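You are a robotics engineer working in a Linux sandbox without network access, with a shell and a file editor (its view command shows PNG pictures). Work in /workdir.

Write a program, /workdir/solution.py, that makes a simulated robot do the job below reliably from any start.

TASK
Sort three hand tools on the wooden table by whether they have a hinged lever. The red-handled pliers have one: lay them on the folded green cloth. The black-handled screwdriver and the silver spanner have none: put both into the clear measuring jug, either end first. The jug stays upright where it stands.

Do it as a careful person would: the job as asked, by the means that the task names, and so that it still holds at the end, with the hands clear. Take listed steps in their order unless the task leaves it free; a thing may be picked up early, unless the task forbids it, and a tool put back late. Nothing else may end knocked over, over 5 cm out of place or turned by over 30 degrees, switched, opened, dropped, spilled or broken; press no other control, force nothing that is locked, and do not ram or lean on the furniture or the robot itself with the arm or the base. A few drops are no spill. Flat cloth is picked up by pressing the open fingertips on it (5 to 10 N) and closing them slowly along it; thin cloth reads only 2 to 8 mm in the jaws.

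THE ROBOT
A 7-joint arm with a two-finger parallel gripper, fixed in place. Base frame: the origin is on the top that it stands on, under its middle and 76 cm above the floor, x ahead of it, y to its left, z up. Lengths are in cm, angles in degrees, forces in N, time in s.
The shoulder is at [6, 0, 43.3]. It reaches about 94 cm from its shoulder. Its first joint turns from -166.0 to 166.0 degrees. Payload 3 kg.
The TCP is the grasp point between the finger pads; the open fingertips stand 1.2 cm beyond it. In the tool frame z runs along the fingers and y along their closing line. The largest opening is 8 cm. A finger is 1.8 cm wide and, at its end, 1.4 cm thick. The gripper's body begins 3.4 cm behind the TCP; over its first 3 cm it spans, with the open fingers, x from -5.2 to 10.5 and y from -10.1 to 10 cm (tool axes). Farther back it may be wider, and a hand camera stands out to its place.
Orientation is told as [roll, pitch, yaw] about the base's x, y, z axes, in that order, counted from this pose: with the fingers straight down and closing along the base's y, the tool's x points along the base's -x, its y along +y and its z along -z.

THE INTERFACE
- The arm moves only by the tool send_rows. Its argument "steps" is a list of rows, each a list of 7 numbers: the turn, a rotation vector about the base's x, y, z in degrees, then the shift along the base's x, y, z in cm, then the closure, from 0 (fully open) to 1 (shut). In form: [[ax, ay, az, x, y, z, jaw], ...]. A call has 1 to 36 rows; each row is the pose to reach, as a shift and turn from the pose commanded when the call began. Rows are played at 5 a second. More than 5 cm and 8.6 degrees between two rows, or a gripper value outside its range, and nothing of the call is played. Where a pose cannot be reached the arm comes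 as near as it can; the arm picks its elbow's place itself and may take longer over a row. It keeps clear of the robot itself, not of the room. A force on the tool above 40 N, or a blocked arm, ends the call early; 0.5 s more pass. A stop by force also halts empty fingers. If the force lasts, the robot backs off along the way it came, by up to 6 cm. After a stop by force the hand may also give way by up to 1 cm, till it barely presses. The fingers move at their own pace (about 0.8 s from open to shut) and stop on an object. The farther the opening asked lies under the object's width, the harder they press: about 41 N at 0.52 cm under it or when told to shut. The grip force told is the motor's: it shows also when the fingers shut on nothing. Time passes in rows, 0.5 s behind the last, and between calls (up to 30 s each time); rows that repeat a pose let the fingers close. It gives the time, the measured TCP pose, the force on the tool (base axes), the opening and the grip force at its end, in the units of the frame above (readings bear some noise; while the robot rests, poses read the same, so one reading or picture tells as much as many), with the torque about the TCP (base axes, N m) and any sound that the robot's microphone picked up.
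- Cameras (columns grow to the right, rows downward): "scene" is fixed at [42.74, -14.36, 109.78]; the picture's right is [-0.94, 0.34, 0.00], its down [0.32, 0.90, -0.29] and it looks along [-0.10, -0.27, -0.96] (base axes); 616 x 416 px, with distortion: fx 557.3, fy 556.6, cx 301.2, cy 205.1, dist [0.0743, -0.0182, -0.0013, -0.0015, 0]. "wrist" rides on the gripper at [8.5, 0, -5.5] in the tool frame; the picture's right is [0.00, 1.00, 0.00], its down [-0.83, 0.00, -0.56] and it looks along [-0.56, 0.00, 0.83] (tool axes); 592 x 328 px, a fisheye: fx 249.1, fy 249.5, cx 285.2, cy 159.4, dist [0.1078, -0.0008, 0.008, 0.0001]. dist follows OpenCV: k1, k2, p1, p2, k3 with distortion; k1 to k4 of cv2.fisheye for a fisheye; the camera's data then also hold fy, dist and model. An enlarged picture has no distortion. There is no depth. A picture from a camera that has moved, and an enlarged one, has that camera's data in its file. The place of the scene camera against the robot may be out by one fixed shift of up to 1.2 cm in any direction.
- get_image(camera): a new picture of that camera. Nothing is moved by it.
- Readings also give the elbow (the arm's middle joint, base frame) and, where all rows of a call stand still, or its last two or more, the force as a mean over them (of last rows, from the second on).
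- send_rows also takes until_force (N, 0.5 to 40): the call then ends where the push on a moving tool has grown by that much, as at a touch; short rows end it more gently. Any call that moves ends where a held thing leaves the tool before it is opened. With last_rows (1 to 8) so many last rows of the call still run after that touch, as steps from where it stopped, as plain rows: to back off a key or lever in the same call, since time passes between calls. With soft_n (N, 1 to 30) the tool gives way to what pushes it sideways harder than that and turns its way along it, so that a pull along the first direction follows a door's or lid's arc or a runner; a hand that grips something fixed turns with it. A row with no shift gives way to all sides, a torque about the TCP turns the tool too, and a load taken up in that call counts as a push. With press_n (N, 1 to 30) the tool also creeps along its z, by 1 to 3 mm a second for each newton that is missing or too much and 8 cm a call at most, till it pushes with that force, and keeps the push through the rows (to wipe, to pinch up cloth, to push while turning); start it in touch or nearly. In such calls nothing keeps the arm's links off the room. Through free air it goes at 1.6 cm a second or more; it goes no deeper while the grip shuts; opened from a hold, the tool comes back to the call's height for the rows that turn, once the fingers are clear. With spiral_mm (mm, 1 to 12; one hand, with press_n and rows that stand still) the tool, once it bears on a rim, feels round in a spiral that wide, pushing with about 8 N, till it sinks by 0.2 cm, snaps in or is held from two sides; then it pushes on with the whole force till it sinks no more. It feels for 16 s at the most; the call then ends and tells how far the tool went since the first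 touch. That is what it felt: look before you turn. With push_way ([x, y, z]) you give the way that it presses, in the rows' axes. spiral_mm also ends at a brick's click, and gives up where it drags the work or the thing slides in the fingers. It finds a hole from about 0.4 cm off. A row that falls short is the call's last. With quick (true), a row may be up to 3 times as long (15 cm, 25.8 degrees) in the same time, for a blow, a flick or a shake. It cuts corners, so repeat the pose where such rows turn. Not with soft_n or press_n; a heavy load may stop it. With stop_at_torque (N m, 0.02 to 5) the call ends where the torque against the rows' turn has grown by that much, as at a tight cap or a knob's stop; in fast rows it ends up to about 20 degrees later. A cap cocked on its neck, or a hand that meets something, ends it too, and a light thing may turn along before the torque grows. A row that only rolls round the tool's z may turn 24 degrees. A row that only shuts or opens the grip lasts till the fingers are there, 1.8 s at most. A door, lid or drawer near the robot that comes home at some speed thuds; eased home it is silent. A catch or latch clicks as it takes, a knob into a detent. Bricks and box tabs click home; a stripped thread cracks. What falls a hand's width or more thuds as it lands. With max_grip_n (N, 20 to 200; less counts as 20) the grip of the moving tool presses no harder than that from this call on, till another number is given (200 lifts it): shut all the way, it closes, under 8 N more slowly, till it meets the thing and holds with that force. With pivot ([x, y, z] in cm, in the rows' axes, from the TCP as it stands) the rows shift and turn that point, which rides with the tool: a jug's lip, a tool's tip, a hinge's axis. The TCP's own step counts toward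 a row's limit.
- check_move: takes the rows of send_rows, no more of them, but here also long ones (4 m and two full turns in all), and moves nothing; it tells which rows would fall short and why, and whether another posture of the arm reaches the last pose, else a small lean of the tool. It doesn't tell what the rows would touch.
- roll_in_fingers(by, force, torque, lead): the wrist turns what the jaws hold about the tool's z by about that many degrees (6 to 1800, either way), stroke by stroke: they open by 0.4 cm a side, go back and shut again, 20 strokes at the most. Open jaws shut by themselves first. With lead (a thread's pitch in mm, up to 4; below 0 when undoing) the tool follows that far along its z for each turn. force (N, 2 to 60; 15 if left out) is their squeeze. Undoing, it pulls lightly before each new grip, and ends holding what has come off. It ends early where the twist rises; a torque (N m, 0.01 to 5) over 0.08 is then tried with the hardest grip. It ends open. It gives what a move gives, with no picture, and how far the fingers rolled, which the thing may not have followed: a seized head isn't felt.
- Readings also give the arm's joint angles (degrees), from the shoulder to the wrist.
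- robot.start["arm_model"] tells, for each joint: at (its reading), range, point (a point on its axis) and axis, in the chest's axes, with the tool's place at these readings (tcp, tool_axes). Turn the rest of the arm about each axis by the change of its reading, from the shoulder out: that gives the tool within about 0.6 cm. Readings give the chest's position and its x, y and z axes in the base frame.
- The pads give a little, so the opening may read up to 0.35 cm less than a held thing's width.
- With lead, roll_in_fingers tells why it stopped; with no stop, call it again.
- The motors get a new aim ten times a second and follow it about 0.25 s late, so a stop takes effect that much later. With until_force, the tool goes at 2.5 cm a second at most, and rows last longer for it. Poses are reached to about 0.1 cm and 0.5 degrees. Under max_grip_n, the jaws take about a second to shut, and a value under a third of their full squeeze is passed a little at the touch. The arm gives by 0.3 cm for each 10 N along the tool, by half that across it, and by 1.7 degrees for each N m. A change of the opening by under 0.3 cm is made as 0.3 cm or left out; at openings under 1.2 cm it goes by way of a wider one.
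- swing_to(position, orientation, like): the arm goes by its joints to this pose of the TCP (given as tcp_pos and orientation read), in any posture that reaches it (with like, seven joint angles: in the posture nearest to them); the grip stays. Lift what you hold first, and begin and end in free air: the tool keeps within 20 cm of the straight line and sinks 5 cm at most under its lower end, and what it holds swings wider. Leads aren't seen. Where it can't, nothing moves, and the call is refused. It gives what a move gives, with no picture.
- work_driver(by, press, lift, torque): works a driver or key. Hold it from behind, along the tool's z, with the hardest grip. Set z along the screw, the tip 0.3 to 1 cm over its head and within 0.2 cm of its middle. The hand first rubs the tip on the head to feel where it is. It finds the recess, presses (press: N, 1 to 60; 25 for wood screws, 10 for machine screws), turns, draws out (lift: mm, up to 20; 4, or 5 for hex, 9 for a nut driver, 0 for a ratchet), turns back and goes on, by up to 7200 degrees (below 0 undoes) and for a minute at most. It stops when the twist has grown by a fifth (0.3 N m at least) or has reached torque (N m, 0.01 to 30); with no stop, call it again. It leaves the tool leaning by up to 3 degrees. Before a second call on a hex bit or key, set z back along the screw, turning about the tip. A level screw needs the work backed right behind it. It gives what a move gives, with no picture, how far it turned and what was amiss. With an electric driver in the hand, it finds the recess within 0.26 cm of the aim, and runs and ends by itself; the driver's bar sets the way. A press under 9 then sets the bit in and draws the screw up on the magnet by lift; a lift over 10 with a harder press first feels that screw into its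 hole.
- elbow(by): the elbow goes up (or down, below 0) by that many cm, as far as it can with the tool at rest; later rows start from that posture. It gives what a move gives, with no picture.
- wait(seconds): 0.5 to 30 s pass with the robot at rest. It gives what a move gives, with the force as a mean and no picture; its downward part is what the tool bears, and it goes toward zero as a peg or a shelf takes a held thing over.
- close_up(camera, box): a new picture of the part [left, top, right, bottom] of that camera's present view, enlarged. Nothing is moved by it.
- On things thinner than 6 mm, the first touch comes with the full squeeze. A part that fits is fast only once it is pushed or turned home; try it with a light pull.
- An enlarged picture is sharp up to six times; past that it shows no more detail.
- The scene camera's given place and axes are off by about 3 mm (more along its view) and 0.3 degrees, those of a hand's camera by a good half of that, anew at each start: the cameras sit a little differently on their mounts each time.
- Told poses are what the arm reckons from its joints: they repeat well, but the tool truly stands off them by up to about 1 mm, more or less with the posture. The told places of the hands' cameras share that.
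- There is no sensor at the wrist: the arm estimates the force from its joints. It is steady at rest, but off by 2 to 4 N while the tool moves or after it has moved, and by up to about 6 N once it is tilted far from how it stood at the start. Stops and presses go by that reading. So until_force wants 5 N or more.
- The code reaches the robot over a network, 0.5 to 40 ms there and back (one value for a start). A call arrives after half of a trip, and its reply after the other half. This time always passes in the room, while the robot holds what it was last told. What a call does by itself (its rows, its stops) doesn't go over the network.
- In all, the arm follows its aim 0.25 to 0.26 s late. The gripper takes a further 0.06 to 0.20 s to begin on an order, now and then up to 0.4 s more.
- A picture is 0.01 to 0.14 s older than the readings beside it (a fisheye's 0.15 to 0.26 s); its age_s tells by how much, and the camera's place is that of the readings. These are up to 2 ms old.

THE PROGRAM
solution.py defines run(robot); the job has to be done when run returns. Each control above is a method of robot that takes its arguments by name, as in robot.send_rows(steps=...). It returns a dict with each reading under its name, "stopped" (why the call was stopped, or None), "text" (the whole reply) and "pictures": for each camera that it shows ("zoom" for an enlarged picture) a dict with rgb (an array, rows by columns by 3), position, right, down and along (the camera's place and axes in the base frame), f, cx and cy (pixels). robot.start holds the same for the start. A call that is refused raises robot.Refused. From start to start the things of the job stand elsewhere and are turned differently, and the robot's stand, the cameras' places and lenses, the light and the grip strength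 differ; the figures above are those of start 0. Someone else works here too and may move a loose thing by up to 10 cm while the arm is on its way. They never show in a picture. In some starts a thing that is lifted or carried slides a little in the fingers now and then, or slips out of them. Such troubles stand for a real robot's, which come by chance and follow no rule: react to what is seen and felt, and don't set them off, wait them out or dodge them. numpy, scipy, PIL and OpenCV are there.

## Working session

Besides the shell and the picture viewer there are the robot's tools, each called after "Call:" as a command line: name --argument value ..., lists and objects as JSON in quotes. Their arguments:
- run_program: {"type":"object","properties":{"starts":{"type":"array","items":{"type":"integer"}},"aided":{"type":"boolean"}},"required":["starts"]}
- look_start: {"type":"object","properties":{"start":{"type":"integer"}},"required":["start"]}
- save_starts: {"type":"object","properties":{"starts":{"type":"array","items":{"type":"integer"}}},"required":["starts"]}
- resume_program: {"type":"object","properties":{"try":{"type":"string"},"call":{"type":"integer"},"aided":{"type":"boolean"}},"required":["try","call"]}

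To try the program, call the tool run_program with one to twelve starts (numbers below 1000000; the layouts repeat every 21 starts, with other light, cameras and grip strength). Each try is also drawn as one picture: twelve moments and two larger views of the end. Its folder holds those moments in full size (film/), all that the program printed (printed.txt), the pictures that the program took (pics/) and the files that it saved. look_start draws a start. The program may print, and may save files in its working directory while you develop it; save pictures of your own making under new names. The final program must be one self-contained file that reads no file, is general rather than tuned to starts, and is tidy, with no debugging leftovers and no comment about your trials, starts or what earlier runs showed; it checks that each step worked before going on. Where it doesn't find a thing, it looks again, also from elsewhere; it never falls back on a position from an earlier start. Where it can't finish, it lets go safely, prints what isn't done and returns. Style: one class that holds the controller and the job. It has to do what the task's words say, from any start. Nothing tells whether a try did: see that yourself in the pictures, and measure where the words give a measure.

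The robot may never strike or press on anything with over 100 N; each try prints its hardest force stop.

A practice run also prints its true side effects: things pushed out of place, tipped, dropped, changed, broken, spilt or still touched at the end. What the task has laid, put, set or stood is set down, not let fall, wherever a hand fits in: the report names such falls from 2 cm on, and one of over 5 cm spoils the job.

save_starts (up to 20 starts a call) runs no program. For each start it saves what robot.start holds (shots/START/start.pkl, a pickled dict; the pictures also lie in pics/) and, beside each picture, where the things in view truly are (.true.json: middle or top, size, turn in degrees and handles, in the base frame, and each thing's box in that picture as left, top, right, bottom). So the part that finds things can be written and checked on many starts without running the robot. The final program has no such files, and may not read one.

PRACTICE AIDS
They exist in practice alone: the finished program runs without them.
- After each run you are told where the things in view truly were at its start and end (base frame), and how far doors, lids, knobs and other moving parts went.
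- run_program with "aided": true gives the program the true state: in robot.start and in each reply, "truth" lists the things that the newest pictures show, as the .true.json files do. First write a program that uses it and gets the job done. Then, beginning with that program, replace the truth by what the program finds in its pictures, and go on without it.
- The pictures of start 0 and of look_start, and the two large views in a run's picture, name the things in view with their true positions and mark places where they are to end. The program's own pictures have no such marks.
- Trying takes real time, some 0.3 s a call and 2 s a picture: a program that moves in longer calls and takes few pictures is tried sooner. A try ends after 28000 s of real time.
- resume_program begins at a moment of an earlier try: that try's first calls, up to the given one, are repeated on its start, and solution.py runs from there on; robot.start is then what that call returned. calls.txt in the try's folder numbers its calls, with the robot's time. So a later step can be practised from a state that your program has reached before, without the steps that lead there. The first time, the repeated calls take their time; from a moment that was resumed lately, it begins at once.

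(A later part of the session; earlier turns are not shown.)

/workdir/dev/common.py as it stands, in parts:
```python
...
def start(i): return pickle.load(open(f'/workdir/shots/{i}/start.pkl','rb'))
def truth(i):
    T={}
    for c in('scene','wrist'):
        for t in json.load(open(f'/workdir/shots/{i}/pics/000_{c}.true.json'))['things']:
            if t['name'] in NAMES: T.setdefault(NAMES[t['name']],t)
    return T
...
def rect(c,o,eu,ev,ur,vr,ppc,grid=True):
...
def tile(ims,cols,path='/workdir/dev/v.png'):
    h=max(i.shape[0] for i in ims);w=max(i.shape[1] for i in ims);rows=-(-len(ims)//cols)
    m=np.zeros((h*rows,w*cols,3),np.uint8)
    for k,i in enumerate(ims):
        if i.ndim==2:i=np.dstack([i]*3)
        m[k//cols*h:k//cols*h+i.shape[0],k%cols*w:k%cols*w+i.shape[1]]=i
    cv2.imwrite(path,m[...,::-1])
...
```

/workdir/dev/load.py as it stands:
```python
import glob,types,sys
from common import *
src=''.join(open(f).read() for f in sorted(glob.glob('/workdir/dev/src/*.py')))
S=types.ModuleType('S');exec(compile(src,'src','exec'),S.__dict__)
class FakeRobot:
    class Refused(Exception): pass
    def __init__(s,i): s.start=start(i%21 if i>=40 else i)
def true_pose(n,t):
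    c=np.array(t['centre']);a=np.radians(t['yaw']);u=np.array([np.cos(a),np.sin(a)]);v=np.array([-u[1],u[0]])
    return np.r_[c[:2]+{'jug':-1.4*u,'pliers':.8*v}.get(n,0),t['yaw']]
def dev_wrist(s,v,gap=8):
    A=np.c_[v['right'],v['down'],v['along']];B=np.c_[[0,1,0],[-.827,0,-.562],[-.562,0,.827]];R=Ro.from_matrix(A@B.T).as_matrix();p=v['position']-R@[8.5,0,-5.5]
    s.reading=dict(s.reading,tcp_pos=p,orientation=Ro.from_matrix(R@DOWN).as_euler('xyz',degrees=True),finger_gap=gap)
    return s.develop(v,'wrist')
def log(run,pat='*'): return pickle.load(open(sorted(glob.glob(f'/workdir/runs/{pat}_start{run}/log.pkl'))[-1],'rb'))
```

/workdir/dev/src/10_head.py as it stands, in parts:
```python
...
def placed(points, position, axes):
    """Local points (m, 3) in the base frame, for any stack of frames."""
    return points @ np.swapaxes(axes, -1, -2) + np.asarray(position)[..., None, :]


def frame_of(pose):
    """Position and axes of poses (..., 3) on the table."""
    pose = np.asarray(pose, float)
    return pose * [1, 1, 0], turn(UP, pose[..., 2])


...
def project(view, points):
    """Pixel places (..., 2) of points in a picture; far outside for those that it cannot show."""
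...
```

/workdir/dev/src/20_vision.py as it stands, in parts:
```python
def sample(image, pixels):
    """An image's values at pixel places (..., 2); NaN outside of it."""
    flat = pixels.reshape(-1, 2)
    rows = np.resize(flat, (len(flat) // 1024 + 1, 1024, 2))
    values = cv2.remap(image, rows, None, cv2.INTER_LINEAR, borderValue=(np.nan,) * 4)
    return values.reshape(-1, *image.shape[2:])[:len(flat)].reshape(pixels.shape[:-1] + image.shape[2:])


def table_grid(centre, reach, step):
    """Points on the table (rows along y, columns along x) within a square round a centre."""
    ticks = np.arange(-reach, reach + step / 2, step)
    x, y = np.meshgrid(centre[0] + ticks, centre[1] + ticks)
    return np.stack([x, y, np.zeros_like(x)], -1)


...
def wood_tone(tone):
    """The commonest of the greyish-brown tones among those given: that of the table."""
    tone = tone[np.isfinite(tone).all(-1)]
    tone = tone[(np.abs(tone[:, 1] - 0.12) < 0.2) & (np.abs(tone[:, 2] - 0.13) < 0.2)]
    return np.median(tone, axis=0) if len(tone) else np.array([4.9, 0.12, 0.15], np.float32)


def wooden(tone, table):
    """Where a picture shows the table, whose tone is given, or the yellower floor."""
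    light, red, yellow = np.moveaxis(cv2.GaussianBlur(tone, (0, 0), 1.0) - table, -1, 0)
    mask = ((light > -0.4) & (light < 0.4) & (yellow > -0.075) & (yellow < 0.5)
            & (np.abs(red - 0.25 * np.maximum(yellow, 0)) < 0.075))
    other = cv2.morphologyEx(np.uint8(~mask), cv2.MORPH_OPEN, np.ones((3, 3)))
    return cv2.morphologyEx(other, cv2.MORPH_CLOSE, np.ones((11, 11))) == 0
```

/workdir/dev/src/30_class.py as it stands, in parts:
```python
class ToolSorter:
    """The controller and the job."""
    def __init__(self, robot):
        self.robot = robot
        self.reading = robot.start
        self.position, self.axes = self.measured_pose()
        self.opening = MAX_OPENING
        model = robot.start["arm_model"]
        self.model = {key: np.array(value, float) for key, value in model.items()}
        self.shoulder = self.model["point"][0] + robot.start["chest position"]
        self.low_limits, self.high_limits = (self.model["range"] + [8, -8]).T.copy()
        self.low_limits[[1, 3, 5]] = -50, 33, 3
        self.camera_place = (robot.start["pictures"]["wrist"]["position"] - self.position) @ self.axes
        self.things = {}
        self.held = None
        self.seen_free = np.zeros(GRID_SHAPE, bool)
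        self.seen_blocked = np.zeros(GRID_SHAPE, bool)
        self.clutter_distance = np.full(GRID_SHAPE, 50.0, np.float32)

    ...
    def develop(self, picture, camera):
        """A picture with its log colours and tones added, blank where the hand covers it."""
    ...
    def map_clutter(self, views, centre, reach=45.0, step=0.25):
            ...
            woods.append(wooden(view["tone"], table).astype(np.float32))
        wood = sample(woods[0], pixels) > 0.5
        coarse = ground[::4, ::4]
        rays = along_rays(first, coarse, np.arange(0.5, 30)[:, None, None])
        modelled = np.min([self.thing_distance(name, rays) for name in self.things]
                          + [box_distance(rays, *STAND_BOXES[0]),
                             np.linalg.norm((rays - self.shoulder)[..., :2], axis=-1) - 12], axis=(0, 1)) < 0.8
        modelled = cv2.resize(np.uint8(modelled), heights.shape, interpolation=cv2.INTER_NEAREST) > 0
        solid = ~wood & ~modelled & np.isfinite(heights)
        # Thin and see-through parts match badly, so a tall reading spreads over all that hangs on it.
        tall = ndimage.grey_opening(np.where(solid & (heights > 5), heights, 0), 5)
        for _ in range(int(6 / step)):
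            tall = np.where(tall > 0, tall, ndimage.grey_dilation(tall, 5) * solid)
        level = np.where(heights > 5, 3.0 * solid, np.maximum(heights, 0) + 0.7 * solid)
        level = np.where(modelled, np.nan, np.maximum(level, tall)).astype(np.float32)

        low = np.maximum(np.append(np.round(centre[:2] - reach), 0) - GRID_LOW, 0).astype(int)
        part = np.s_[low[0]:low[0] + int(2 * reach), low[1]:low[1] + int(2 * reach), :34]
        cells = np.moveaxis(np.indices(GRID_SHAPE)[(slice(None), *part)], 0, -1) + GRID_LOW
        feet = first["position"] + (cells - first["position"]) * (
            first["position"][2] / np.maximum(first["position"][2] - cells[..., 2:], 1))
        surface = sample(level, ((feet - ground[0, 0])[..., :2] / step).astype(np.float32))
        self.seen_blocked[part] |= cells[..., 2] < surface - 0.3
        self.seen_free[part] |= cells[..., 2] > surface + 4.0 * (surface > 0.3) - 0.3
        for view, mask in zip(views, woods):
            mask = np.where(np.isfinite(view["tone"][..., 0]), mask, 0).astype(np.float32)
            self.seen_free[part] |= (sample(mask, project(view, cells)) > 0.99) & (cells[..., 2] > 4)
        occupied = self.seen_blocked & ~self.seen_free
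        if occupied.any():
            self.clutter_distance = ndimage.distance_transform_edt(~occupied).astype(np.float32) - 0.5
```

View /workdir/dev/m0.png

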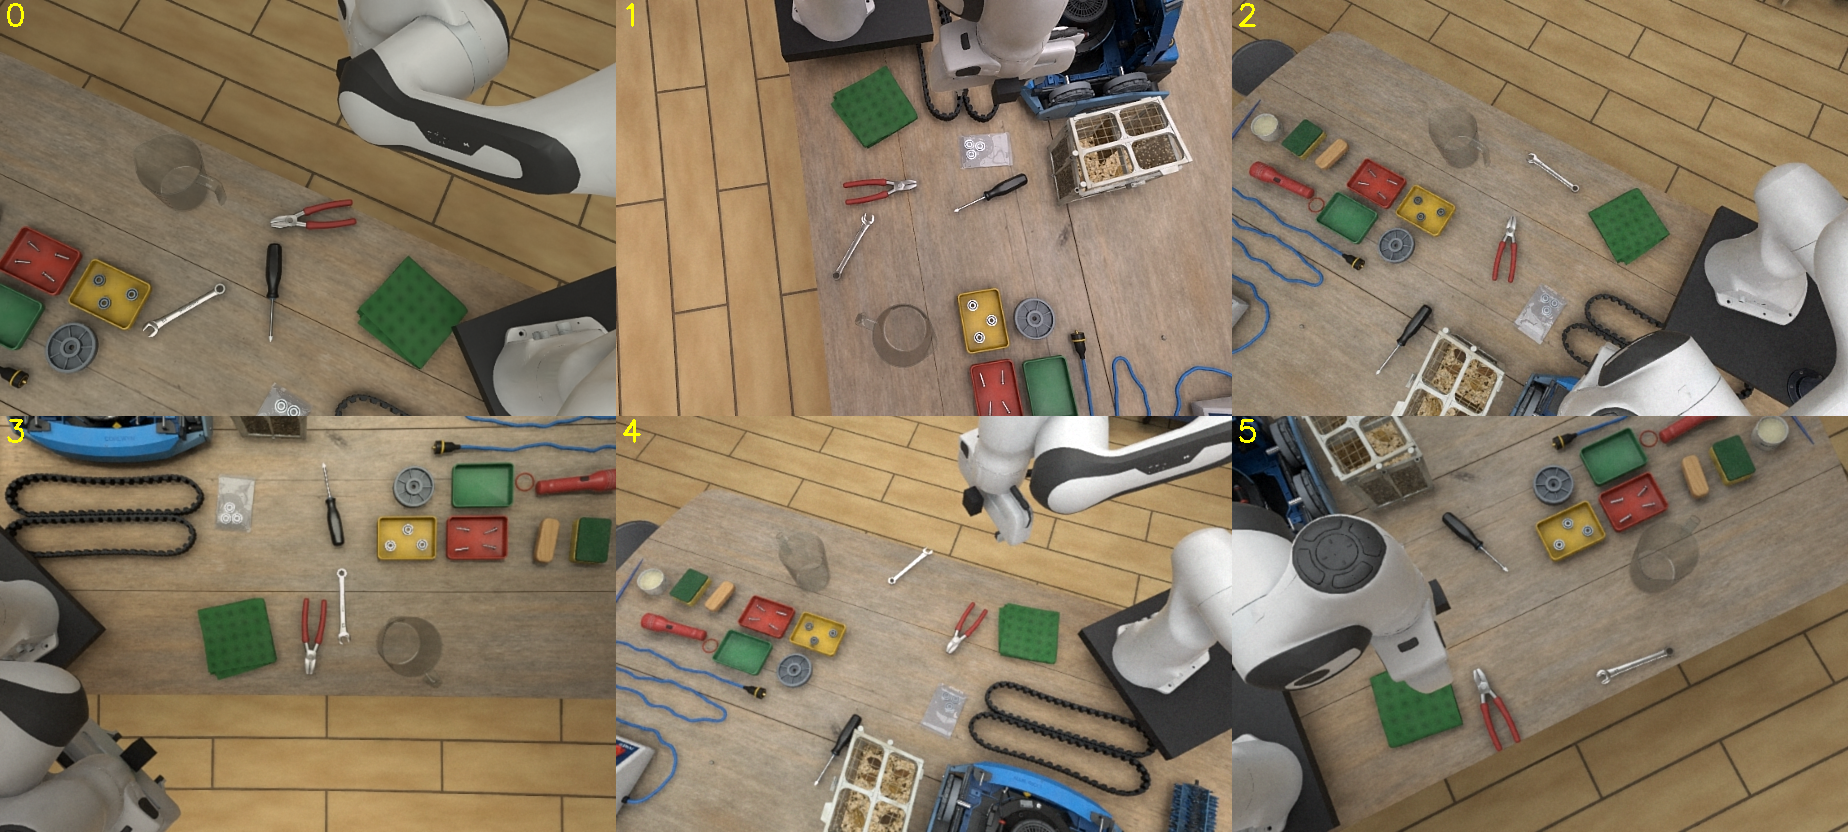

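```bash
cd /workdir/dev; cat > t_lay.py <<'E'
from load import *
for i in range(21):
    T=truth(i);s=start(i)
    out=f'{i:2d} '
    for n in('pliers','screwdriver','spanner','cloth','jug'):
        if n in T:
            p=true_pose(n,T[n]);out+=f'{n[:3]} {p[0]:4.0f},{p[1]:4.0f},{p[2]:4.0f} r{np.hypot(p[0]-6,p[1]):3.0f} | '
        else: out+=f'{n[:3]} ---- | '
    print(out)
print(json.load(open('/workdir/shots/0/pics/000_scene.true.json'))['things'][:3])
E
python3 t_lay.py
```

```text
 0 pli   30, -42, -11 r 49 | scr   43, -31,  68 r 48 | spa   60, -34,  10 r 63 | clo   19, -18, 118 r 22 | jug   53, -57, 136 r 74 | 
 1 pli   46,   4,  89 r 41 | scr   52,  29, -74 r 55 | spa   59,  -5, 143 r 53 | clo   26,   5,  23 r 21 | jug   79,   4,-117 r 73 | 
 2 pli   56,  20, -69 r 54 | scr   67,  52,  84 r 80 | spa   56,  -4,  -8 r 50 | clo   31,  -1,-122 r 25 | jug   81,   3, 175 r 75 | 
 3 pli   45, -45,-139 r 60 | scr   69, -27,  56 r 69 | spa   55, -45,-132 r 67 | clo   32, -34, -32 r 43 | jug   58, -60, -99 r 80 | 
 4 pli   39, -29,  31 r 43 | scr   82, -14,  35 r 77 | spa   43, -54,-160 r 66 | clo   24, -20,  55 r 27 | jug   71, -63, -66 r 90 | 
 5 pli   49,  -5,  89 r 43 | scr   60,  28, -68 r 61 | spa   80, -10, 175 r 74 | clo   35,   3, 174 r 29 | jug   92,   6,  23 r 86 | 
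 6 pli   42,  36, -74 r 51 | scr   39,  56,-129 r 65 | spa   50,  46, 149 r 64 | clo   20,  17,  31 r 22 | jug   57,  67, -40 r 84 | 
 7 pli   42,  53, 140 r 64 | scr   20,  71, -19 r 73 | spa   42,  44, 130 r 57 | clo   26,  34,-125 r 39 | jug   69,  64,-104 r 90 | 
 8 pli   47,   5,  60 r 41 | scr   72,  27, -88 r 71 | spa   69,   1,-104 r 63 | clo   26,   3,  24 r 20 | jug   92,  -2, 131 r 86 | 
 9 pli   69,   8,-163 r 64 | scr   54,  15,  90 r 50 | spa   81,  -8,  -1 r 75 | clo   29,  -4,-103 r 24 | jug   98,   3,   0 r 92 | 
10 pli   39,  51, -75 r 61 | scr   28,  74,   4 r 77 | spa   47,  61, -68 r 74 | clo   22,  20, 141 r 26 | jug   69,  65,  54 r 91 | 
11 pli   67,  19, -71 r 64 | scr   78,  31, -87 r 79 | spa   77,  -2,-158 r 71 | clo   29,  -3,  68 r 23 | jug   98,  -0, -24 r 92 | 
12 pli   62, -11,-173 r 57 | scr   67,  18,  -8 r 64 | spa   63,   4, -85 r 57 | clo   27,  -8,-178 r 22 | jug   93,   0, -85 r 87 | 
13 pli   41,  41, -61 r 53 | scr   30,  62,  98 r 67 | spa   62,  42,  61 r 70 | clo   26,  20, 107 r 28 | jug   60,  58,-139 r 79 | 
14 pli   44,  36, -48 r 52 | scr   25,  65, 148 r 68 | spa   43,  47, 135 r 60 | clo   24,  20, 123 r 28 | jug   52,  58, -72 r 74 | 
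15 pli   34,  47, 118 r 55 | scr   20,  82, -56 r 84 | spa   63,  50,  41 r 76 | clo   19,  14,-140 r 19 | jug   57,  70,  49 r 87 | 
16 pli   73, -20,  87 r 70 | scr   62, -18,-103 r 59 | spa   92,  -9,-169 r 86 | clo   79, -44,  32 r 85 | jug   84,  29,-142 r 83 | 
17 pli   55,   0, 101 r 49 | scr   66,  18,-164 r 62 | spa   72,  -5,-153 r 66 | clo   25,  -3,  -5 r 19 | jug   94,  -3,  20 r 88 | 
18 pli   59,  -3, 109 r 53 | scr   62,  18,  81 r 59 | spa   77,  26, -65 r 75 | clo   39,   8, -82 r 34 | jug   80,  -4, -66 r 74 | 
19 pli   46,  38, -90 r 56 | scr   29,  53, -34 r 57 | spa   51,  54, -28 r 70 | clo   29,  24,  75 r 33 | jug   62,  63,  96 r 85 | 
20 pli   87, -25, -93 r 85 | scr   44, -27,  12 r 47 | spa   65,   3, -87 r 59 | clo   67, -52,-178 r 80 | jug   70,  24,  13 r 68 | 
[{'name': 'pliers', 'centre': [30.2, -43.0, 0.8], 'size': [17.3, 4.0, 1.6], 'yaw': -11.0, 'tilt': 1, 'foot_top_z': [-0.2, 1.7], 'handles': [[26.3, -41.4, 0.7]], 'box': [270, 199, 353, 229]}, {'name': 'folded cleaning cloth', 'centre': [19.1, -17.8, 1.0], 'size': [16.1, 16.8, 2.0], 'yaw': 118.0, 'tilt': 0, 'foot_top_z': [-0.1, 2.1], 'box': [356, 255, 468, 370]}, {'name': 'cross-head screwdriver', 'centre': [42.9, -30.7, 1.4], 'size': [18.9, 3.2, 2.7], 'yaw': 68.0, 'tilt': 0, 'foot_top_z': [0.0, 2.8], 'box': [265, 243, 282, 342]}]
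```

```bash
cd /workdir/dev; cat > t_wood.py <<'E'
from load import *
ims=[]
for run,n in [a.split(':') for a in sys.argv[1:]]:
    L=log(run);s=S.ToolSorter(FakeRobot(int(run)));s.things={k:true_pose(k,t) for k,t in L['T'].items()}
    v=dev_wrist(s,L[n][0]);c=s.things[n]
    table=S.wood_tone(S.sample(v['tone'],S.project(v,S.table_grid(c,15,.5))))
    d=np.nan_to_num(v['tone']-table)
    w=S.wooden(v['tone'],table)
    im=v['rgb'].copy();im[w]=(im[w]*[.6,1,.6]).astype(np.uint8)
    ims+=[v['rgb'],np.clip(128+d[...,[0,1,2]]*[200,800,800],0,255).astype(np.uint8),im]
tile(ims,3)
E
python3 t_wood.py 2:screwdriver 4:screwdriver 15:screwdriver 20:screwdriver
```

```text
(no output)
```

View /workdir/dev/v.png

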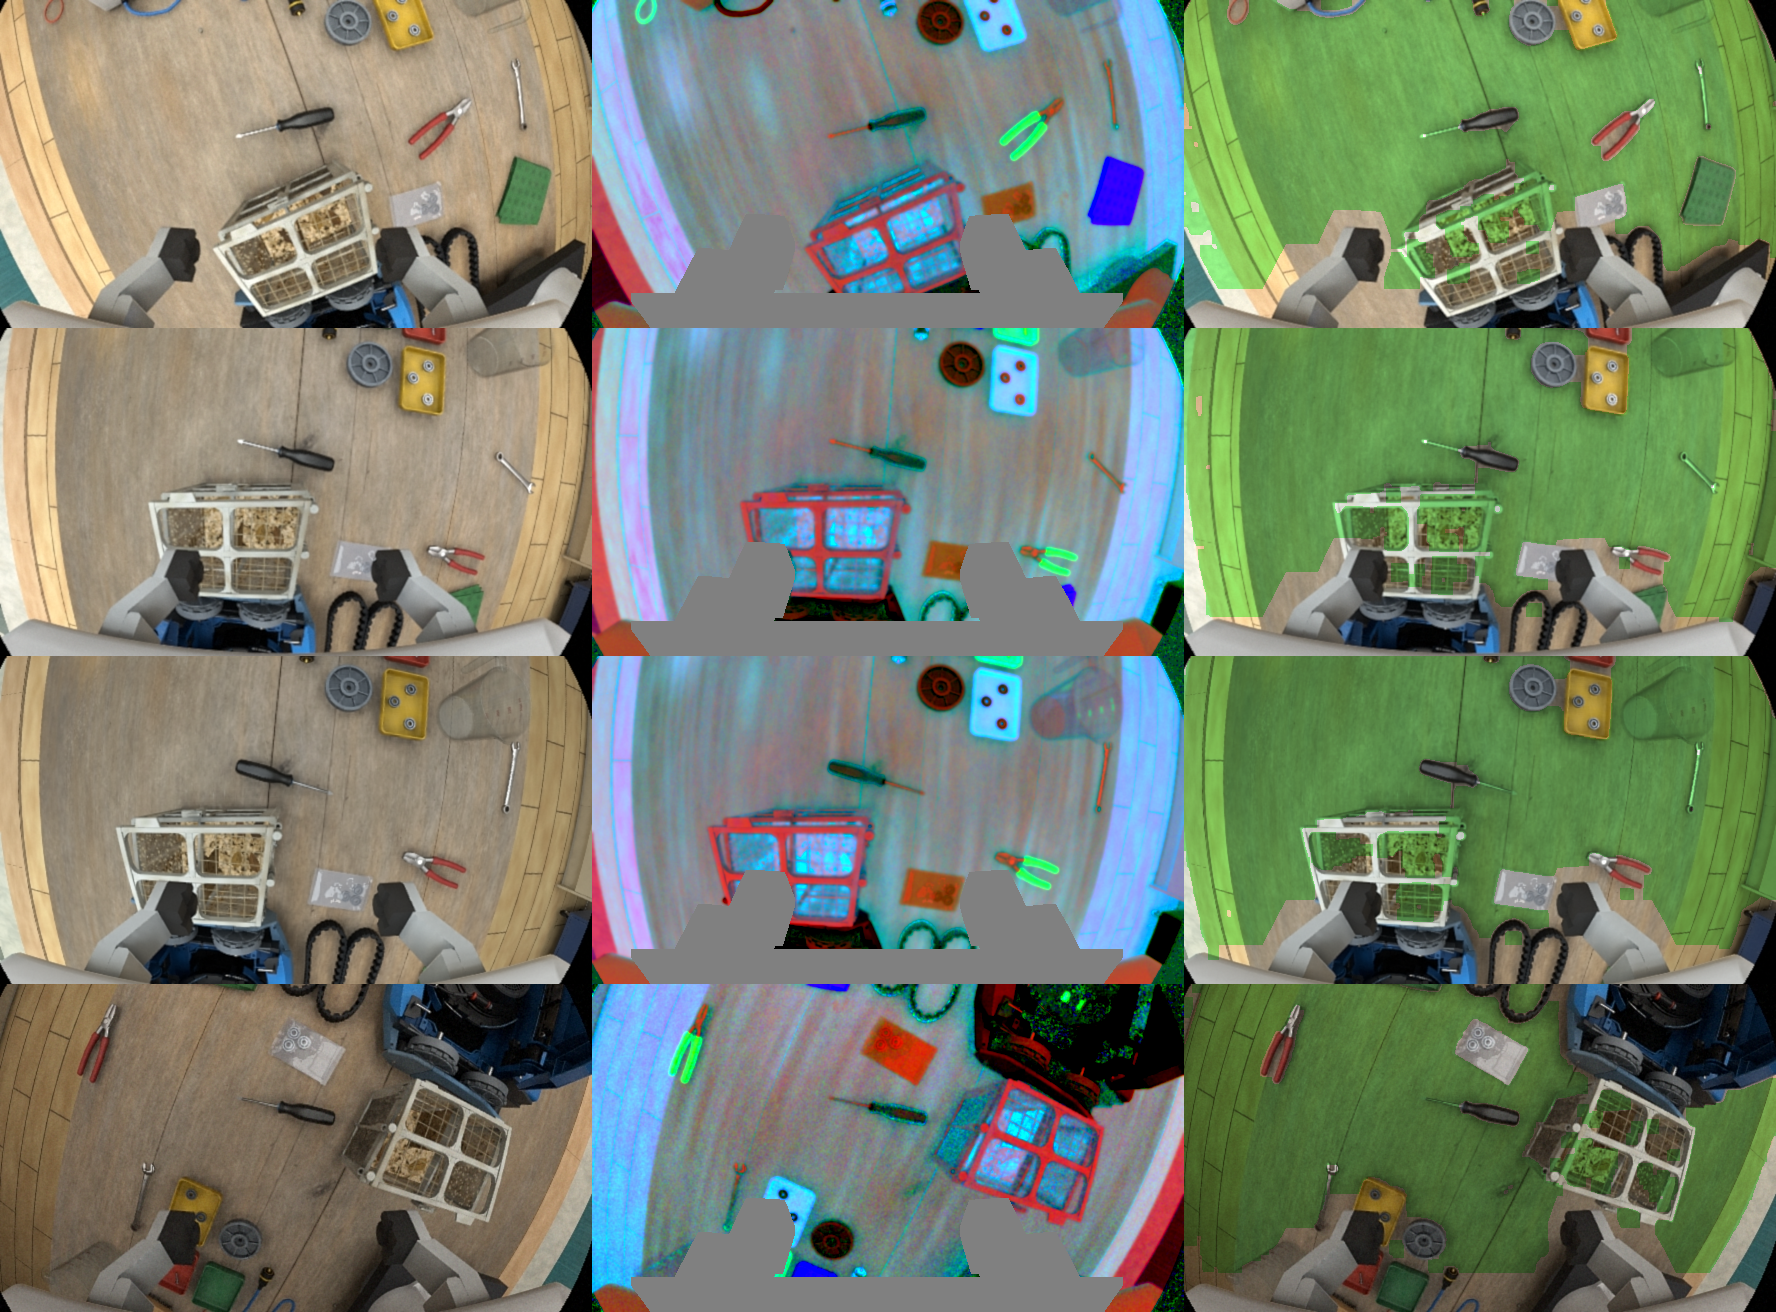

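```bash
cd /workdir/dev; python3 - <<'E'
import re
p='src/20_vision.py';s=open(p).read()
i=s.index('def wooden')
s=s[:i]+'''def wooden(tone, table):
    """Where a picture shows the smooth table, whose tone is given, or the yellower floor."""
    shown = np.isfinite(tone[..., 0])
    change = np.nan_to_num(tone - table)
    light, red, yellow = np.moveaxis(cv2.GaussianBlur(change, (0, 0), 0.8), -1, 0)
    coloured = ((light < -0.45) | (light - 2 * red - 2 * yellow > 0.4) | (yellow < -0.09) | (yellow > 0.5)
                | (np.abs(red - 0.25 * np.maximum(yellow, 0)) > 0.085))
    levels = np.uint8(np.clip(128 + 100 * change[..., 0], 0, 255))
    speckled = cv2.blur(np.float32(cv2.absdiff(levels, cv2.medianBlur(levels, 9)) > 7), (11, 11)) > 0.4
    other = cv2.morphologyEx(np.uint8(coloured | speckled), cv2.MORPH_OPEN, np.ones((3, 3)))
    other = cv2.morphologyEx(other, cv2.MORPH_CLOSE, np.ones((9, 9))) > 0
    labels, _ = ndimage.label(~other & shown)
    return (labels > 0) & (np.bincount(labels.ravel())[labels] > 2500)
'''
open(p,'w').write(s)
E
python3 t_wood.py 2:screwdriver 4:screwdriver 15:screwdriver 20:screwdriver
```

```text
(no output)
```

View /workdir/dev/v.png

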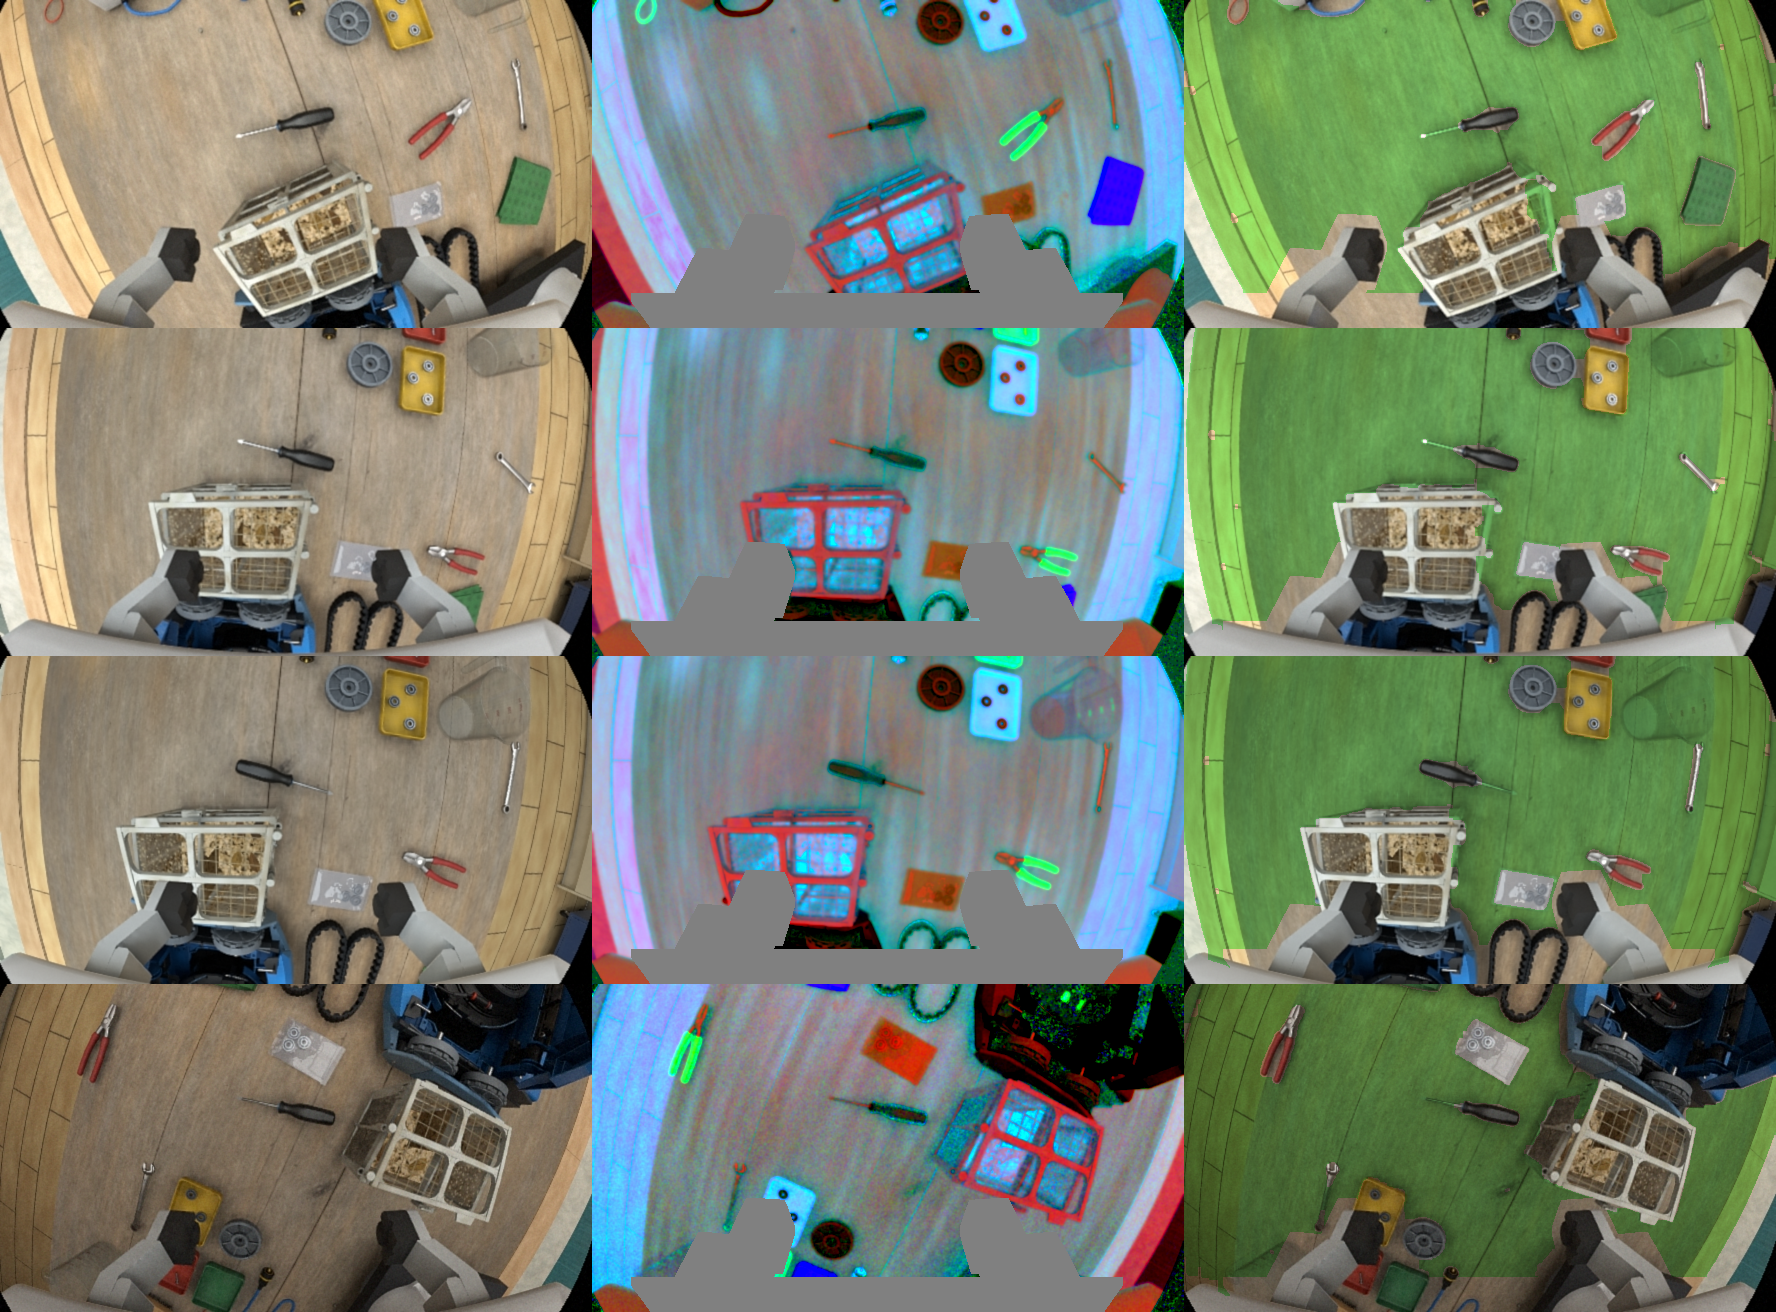

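```bash
cd /workdir/dev; python3 - <<'E'
p='src/20_vision.py';s=open(p).read()
s=s.replace('''    coloured = ((light < -0.45) | (light - 2 * red - 2 * yellow > 0.4) | (yellow < -0.09) | (yellow > 0.5)
                | (np.abs(red - 0.25 * np.maximum(yellow, 0)) > 0.085))
''','''    white = light - 2 * red - 2 * yellow > 0.4
    coloured = ((light < -0.45) | (yellow < -0.09) | (yellow > 0.5)
                | (np.abs(red - 0.25 * np.maximum(yellow, 0)) > 0.085))
''')
s=s.replace("other = cv2.morphologyEx(other, cv2.MORPH_CLOSE, np.ones((9, 9))) > 0","other = cv2.morphologyEx(other | white, cv2.MORPH_CLOSE, np.ones((9, 9))) > 0")
open(p,'w').write(s)
p='src/30_class.py';s=open(p).read()
s=s.replace('''        solid = ~wood & ~modelled & np.isfinite(heights)
''','''        shown = np.isfinite(sample(first["tone"], pixels)[..., 0] + heights)
        solid = ndimage.binary_opening(~wood & ~modelled & shown, np.ones((3, 3)))
''')
s=s.replace('''        level = np.where(heights > 5, 3.0 * solid, np.maximum(heights, 0) + 0.7 * solid)
        level = np.where(modelled, np.nan, np.maximum(level, tall)).astype(np.float32)
''','''        level = np.maximum((np.clip(np.nan_to_num(heights), 0, 3) + 0.7) * solid, tall)
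        level = np.where(shown & ~modelled, level, np.nan).astype(np.float32)
''')
s=s.replace('''            mask = np.where(np.isfinite(view["tone"][..., 0]), mask, 0).astype(np.float32)
''','')
open(p,'w').write(s)
E
python3 t_map.py 2:screwdriver 4:screwdriver 15:screwdriver 20:screwdriver 2:pliers 4:spanner 15:cloth 20:pliers 20:jug 15:jug 4:pliers 2:cloth
```

```text
1.1984083652496338
1.0357081890106201
1.054548978805542
1.065650224685669
1.0635108947753906
1.0473921298980713
0.9899787902832031
1.015807867050171
1.022507667541504
1.0195417404174805
1.063258171081543
1.10508131980896
```

View /workdir/dev/v.png

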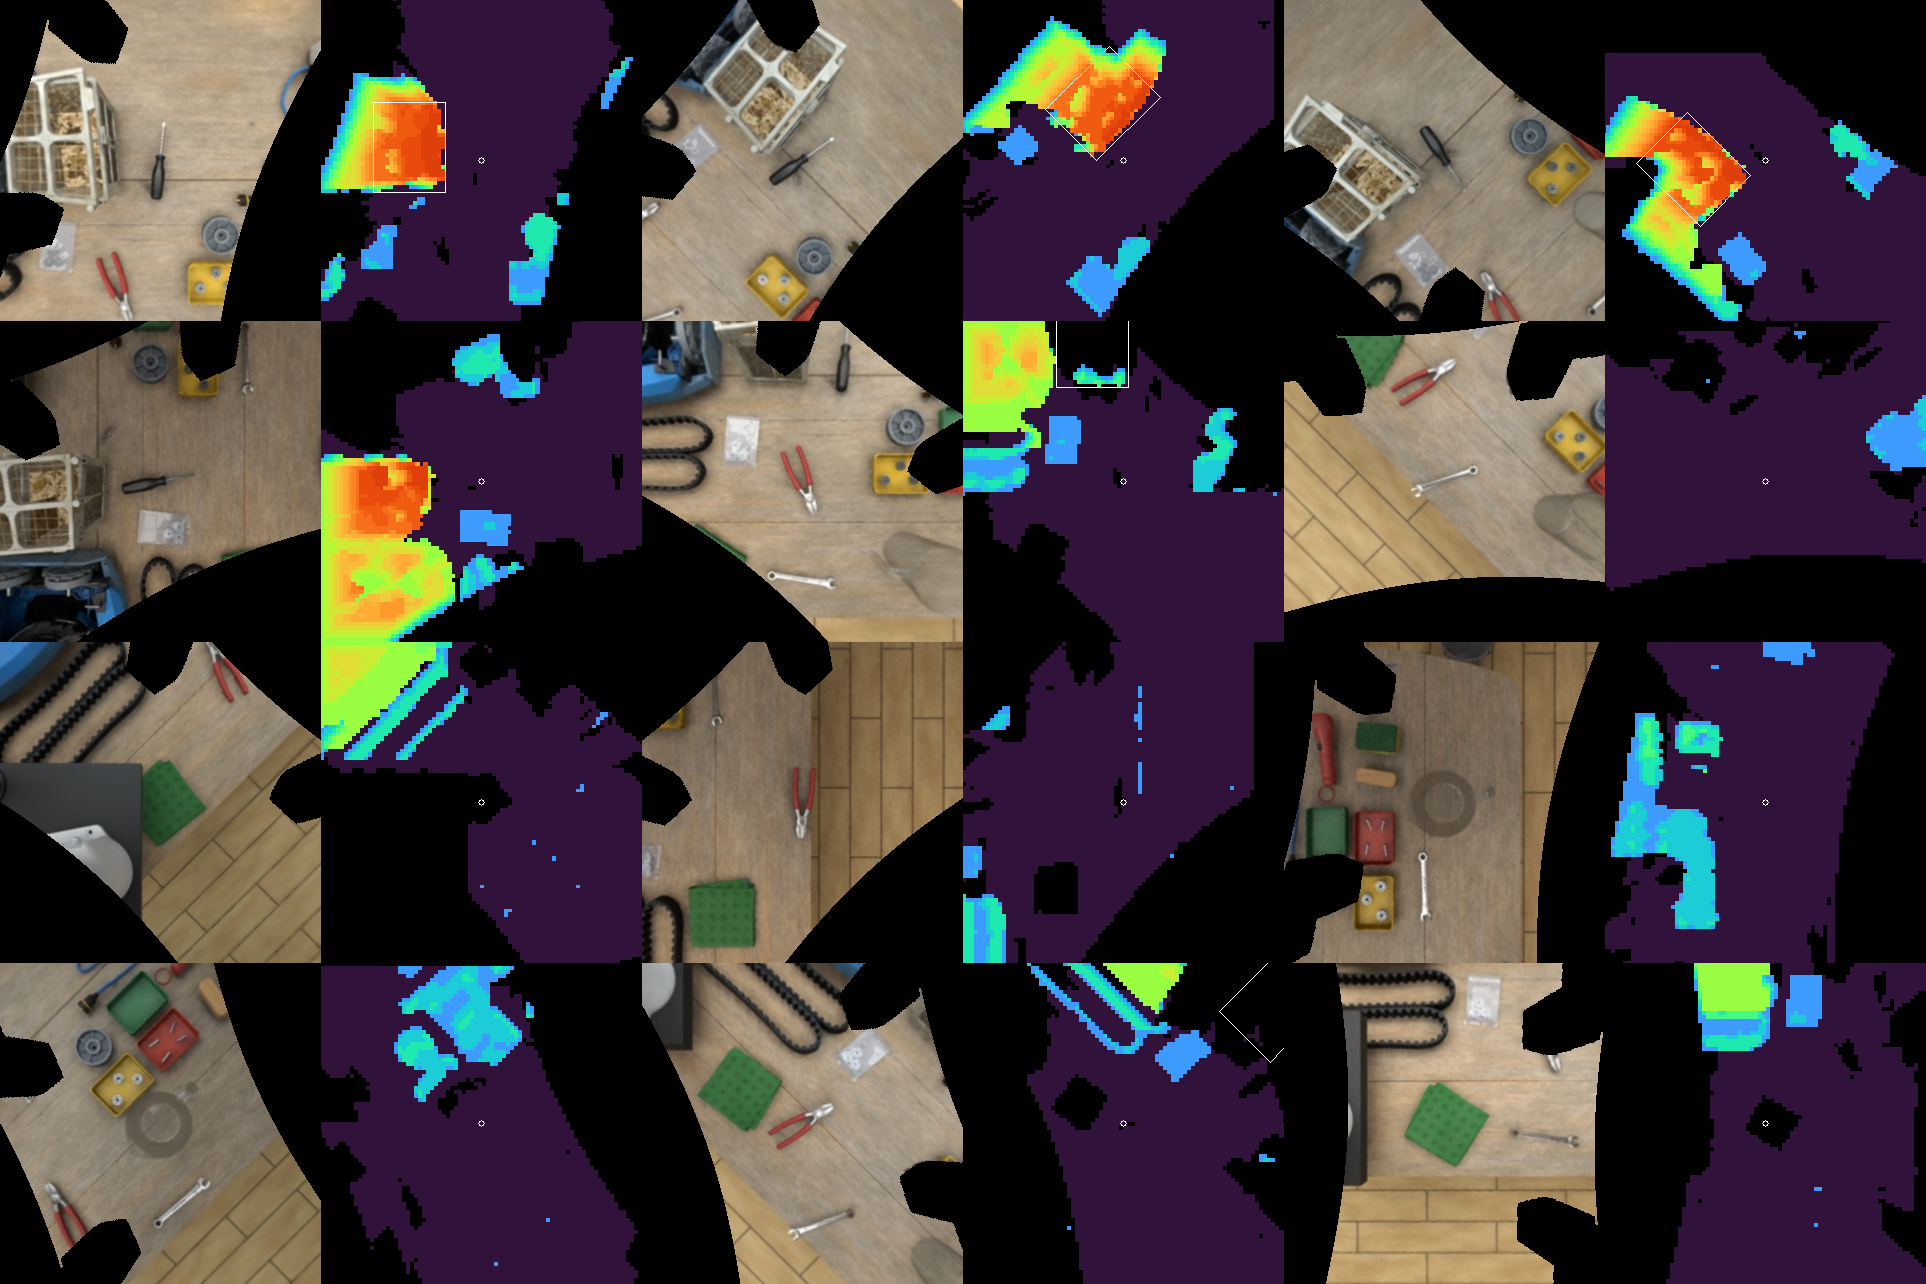

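```bash
cd /workdir/dev; sed -i 's/solid = ndimage.binary_opening(~wood \& ~modelled \& shown, np.ones((3, 3)))/solid = ndimage.binary_opening(~wood \& ~modelled \& shown, np.ones((5, 5)))/' src/30_class.py
cat > t_crop.py <<'E'
from load import *
n=sys.argv[1];ims=[]
for i in range(40):
    s=S.ToolSorter(FakeRobot(i));v=s.develop(s.robot.start['pictures']['scene'],'scene');p=true_pose(n,truth(i)[n])
    u,w=np.meshgrid(np.arange(-11.5,11.5,1/8),np.arange(-4,4,1/8));X=S.placed(np.stack([u,w,u*0+.6],-1).reshape(-1,3),*S.frame_of(p)).reshape(*u.shape,3)
    t=S.sample(v['tone'],S.project(v,X));d=np.nan_to_num(t-np.nanmedian(t,(0,1)))
    a=np.nan_to_num(np.exp(S.sample(v['colour'],S.project(v,X)))-12).clip(0,255).astype(np.uint8)
    cv2.putText(a,str(i),(2,12),0,.4,(255,255,0))
    ims+=[a,np.clip(128-(d[...,1]+d[...,2])*600,0,255).astype(np.uint8)]
tile(ims,8)
E
python3 t_crop.py spanner
```

```text
(no output)
```

View /workdir/dev/v.png

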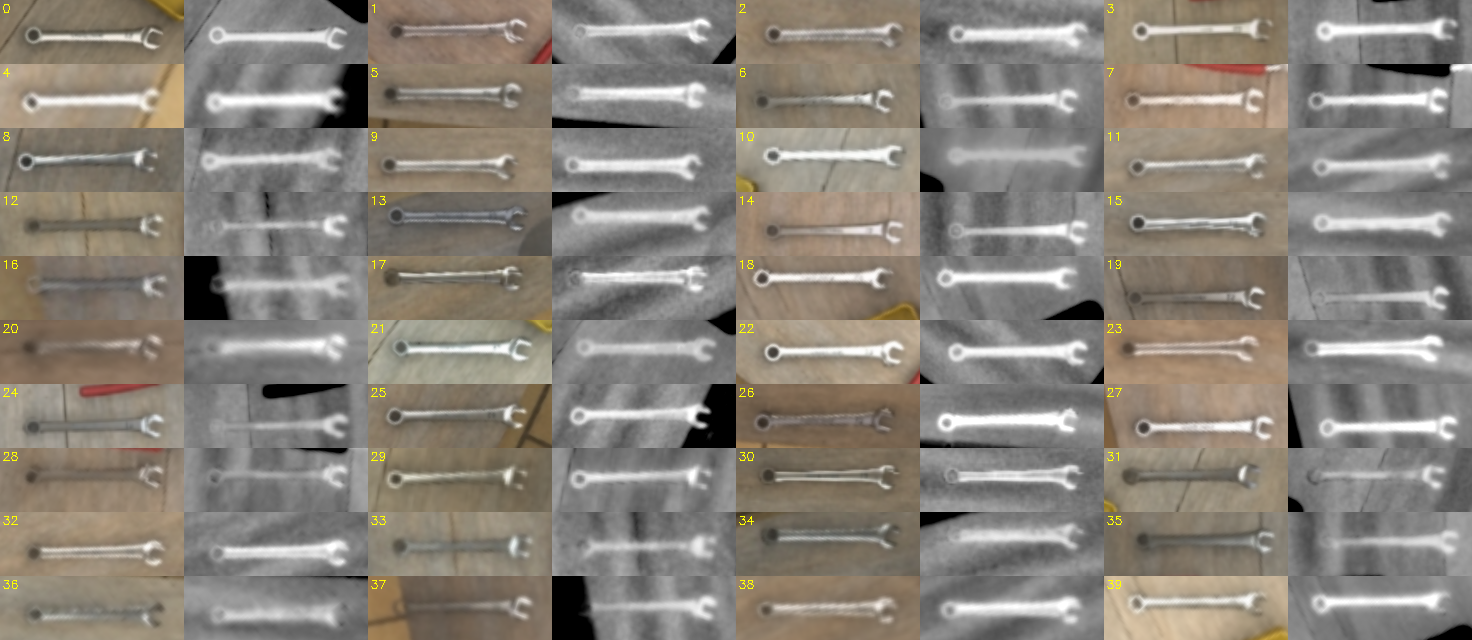

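```bash
cd /workdir/dev; cat > t_shape.py <<'E'
from load import *
ims=[]
for run in (2,4):
  L=log(run)
  for n,h in(('pliers',1.),('screwdriver',1.4),('spanner',.6)):
    p=true_pose(n,L['T'][n]);o,R=S.frame_of(p)
    ims.append(rect(L['z'+n],o+[0,0,h],R[:,0],R[:,1],(-11,11),(-4,4),42))
tile([ims[i] for i in(0,3,1,4,2,5)],2)
E
python3 t_shape.py
```

```text
(no output)
```

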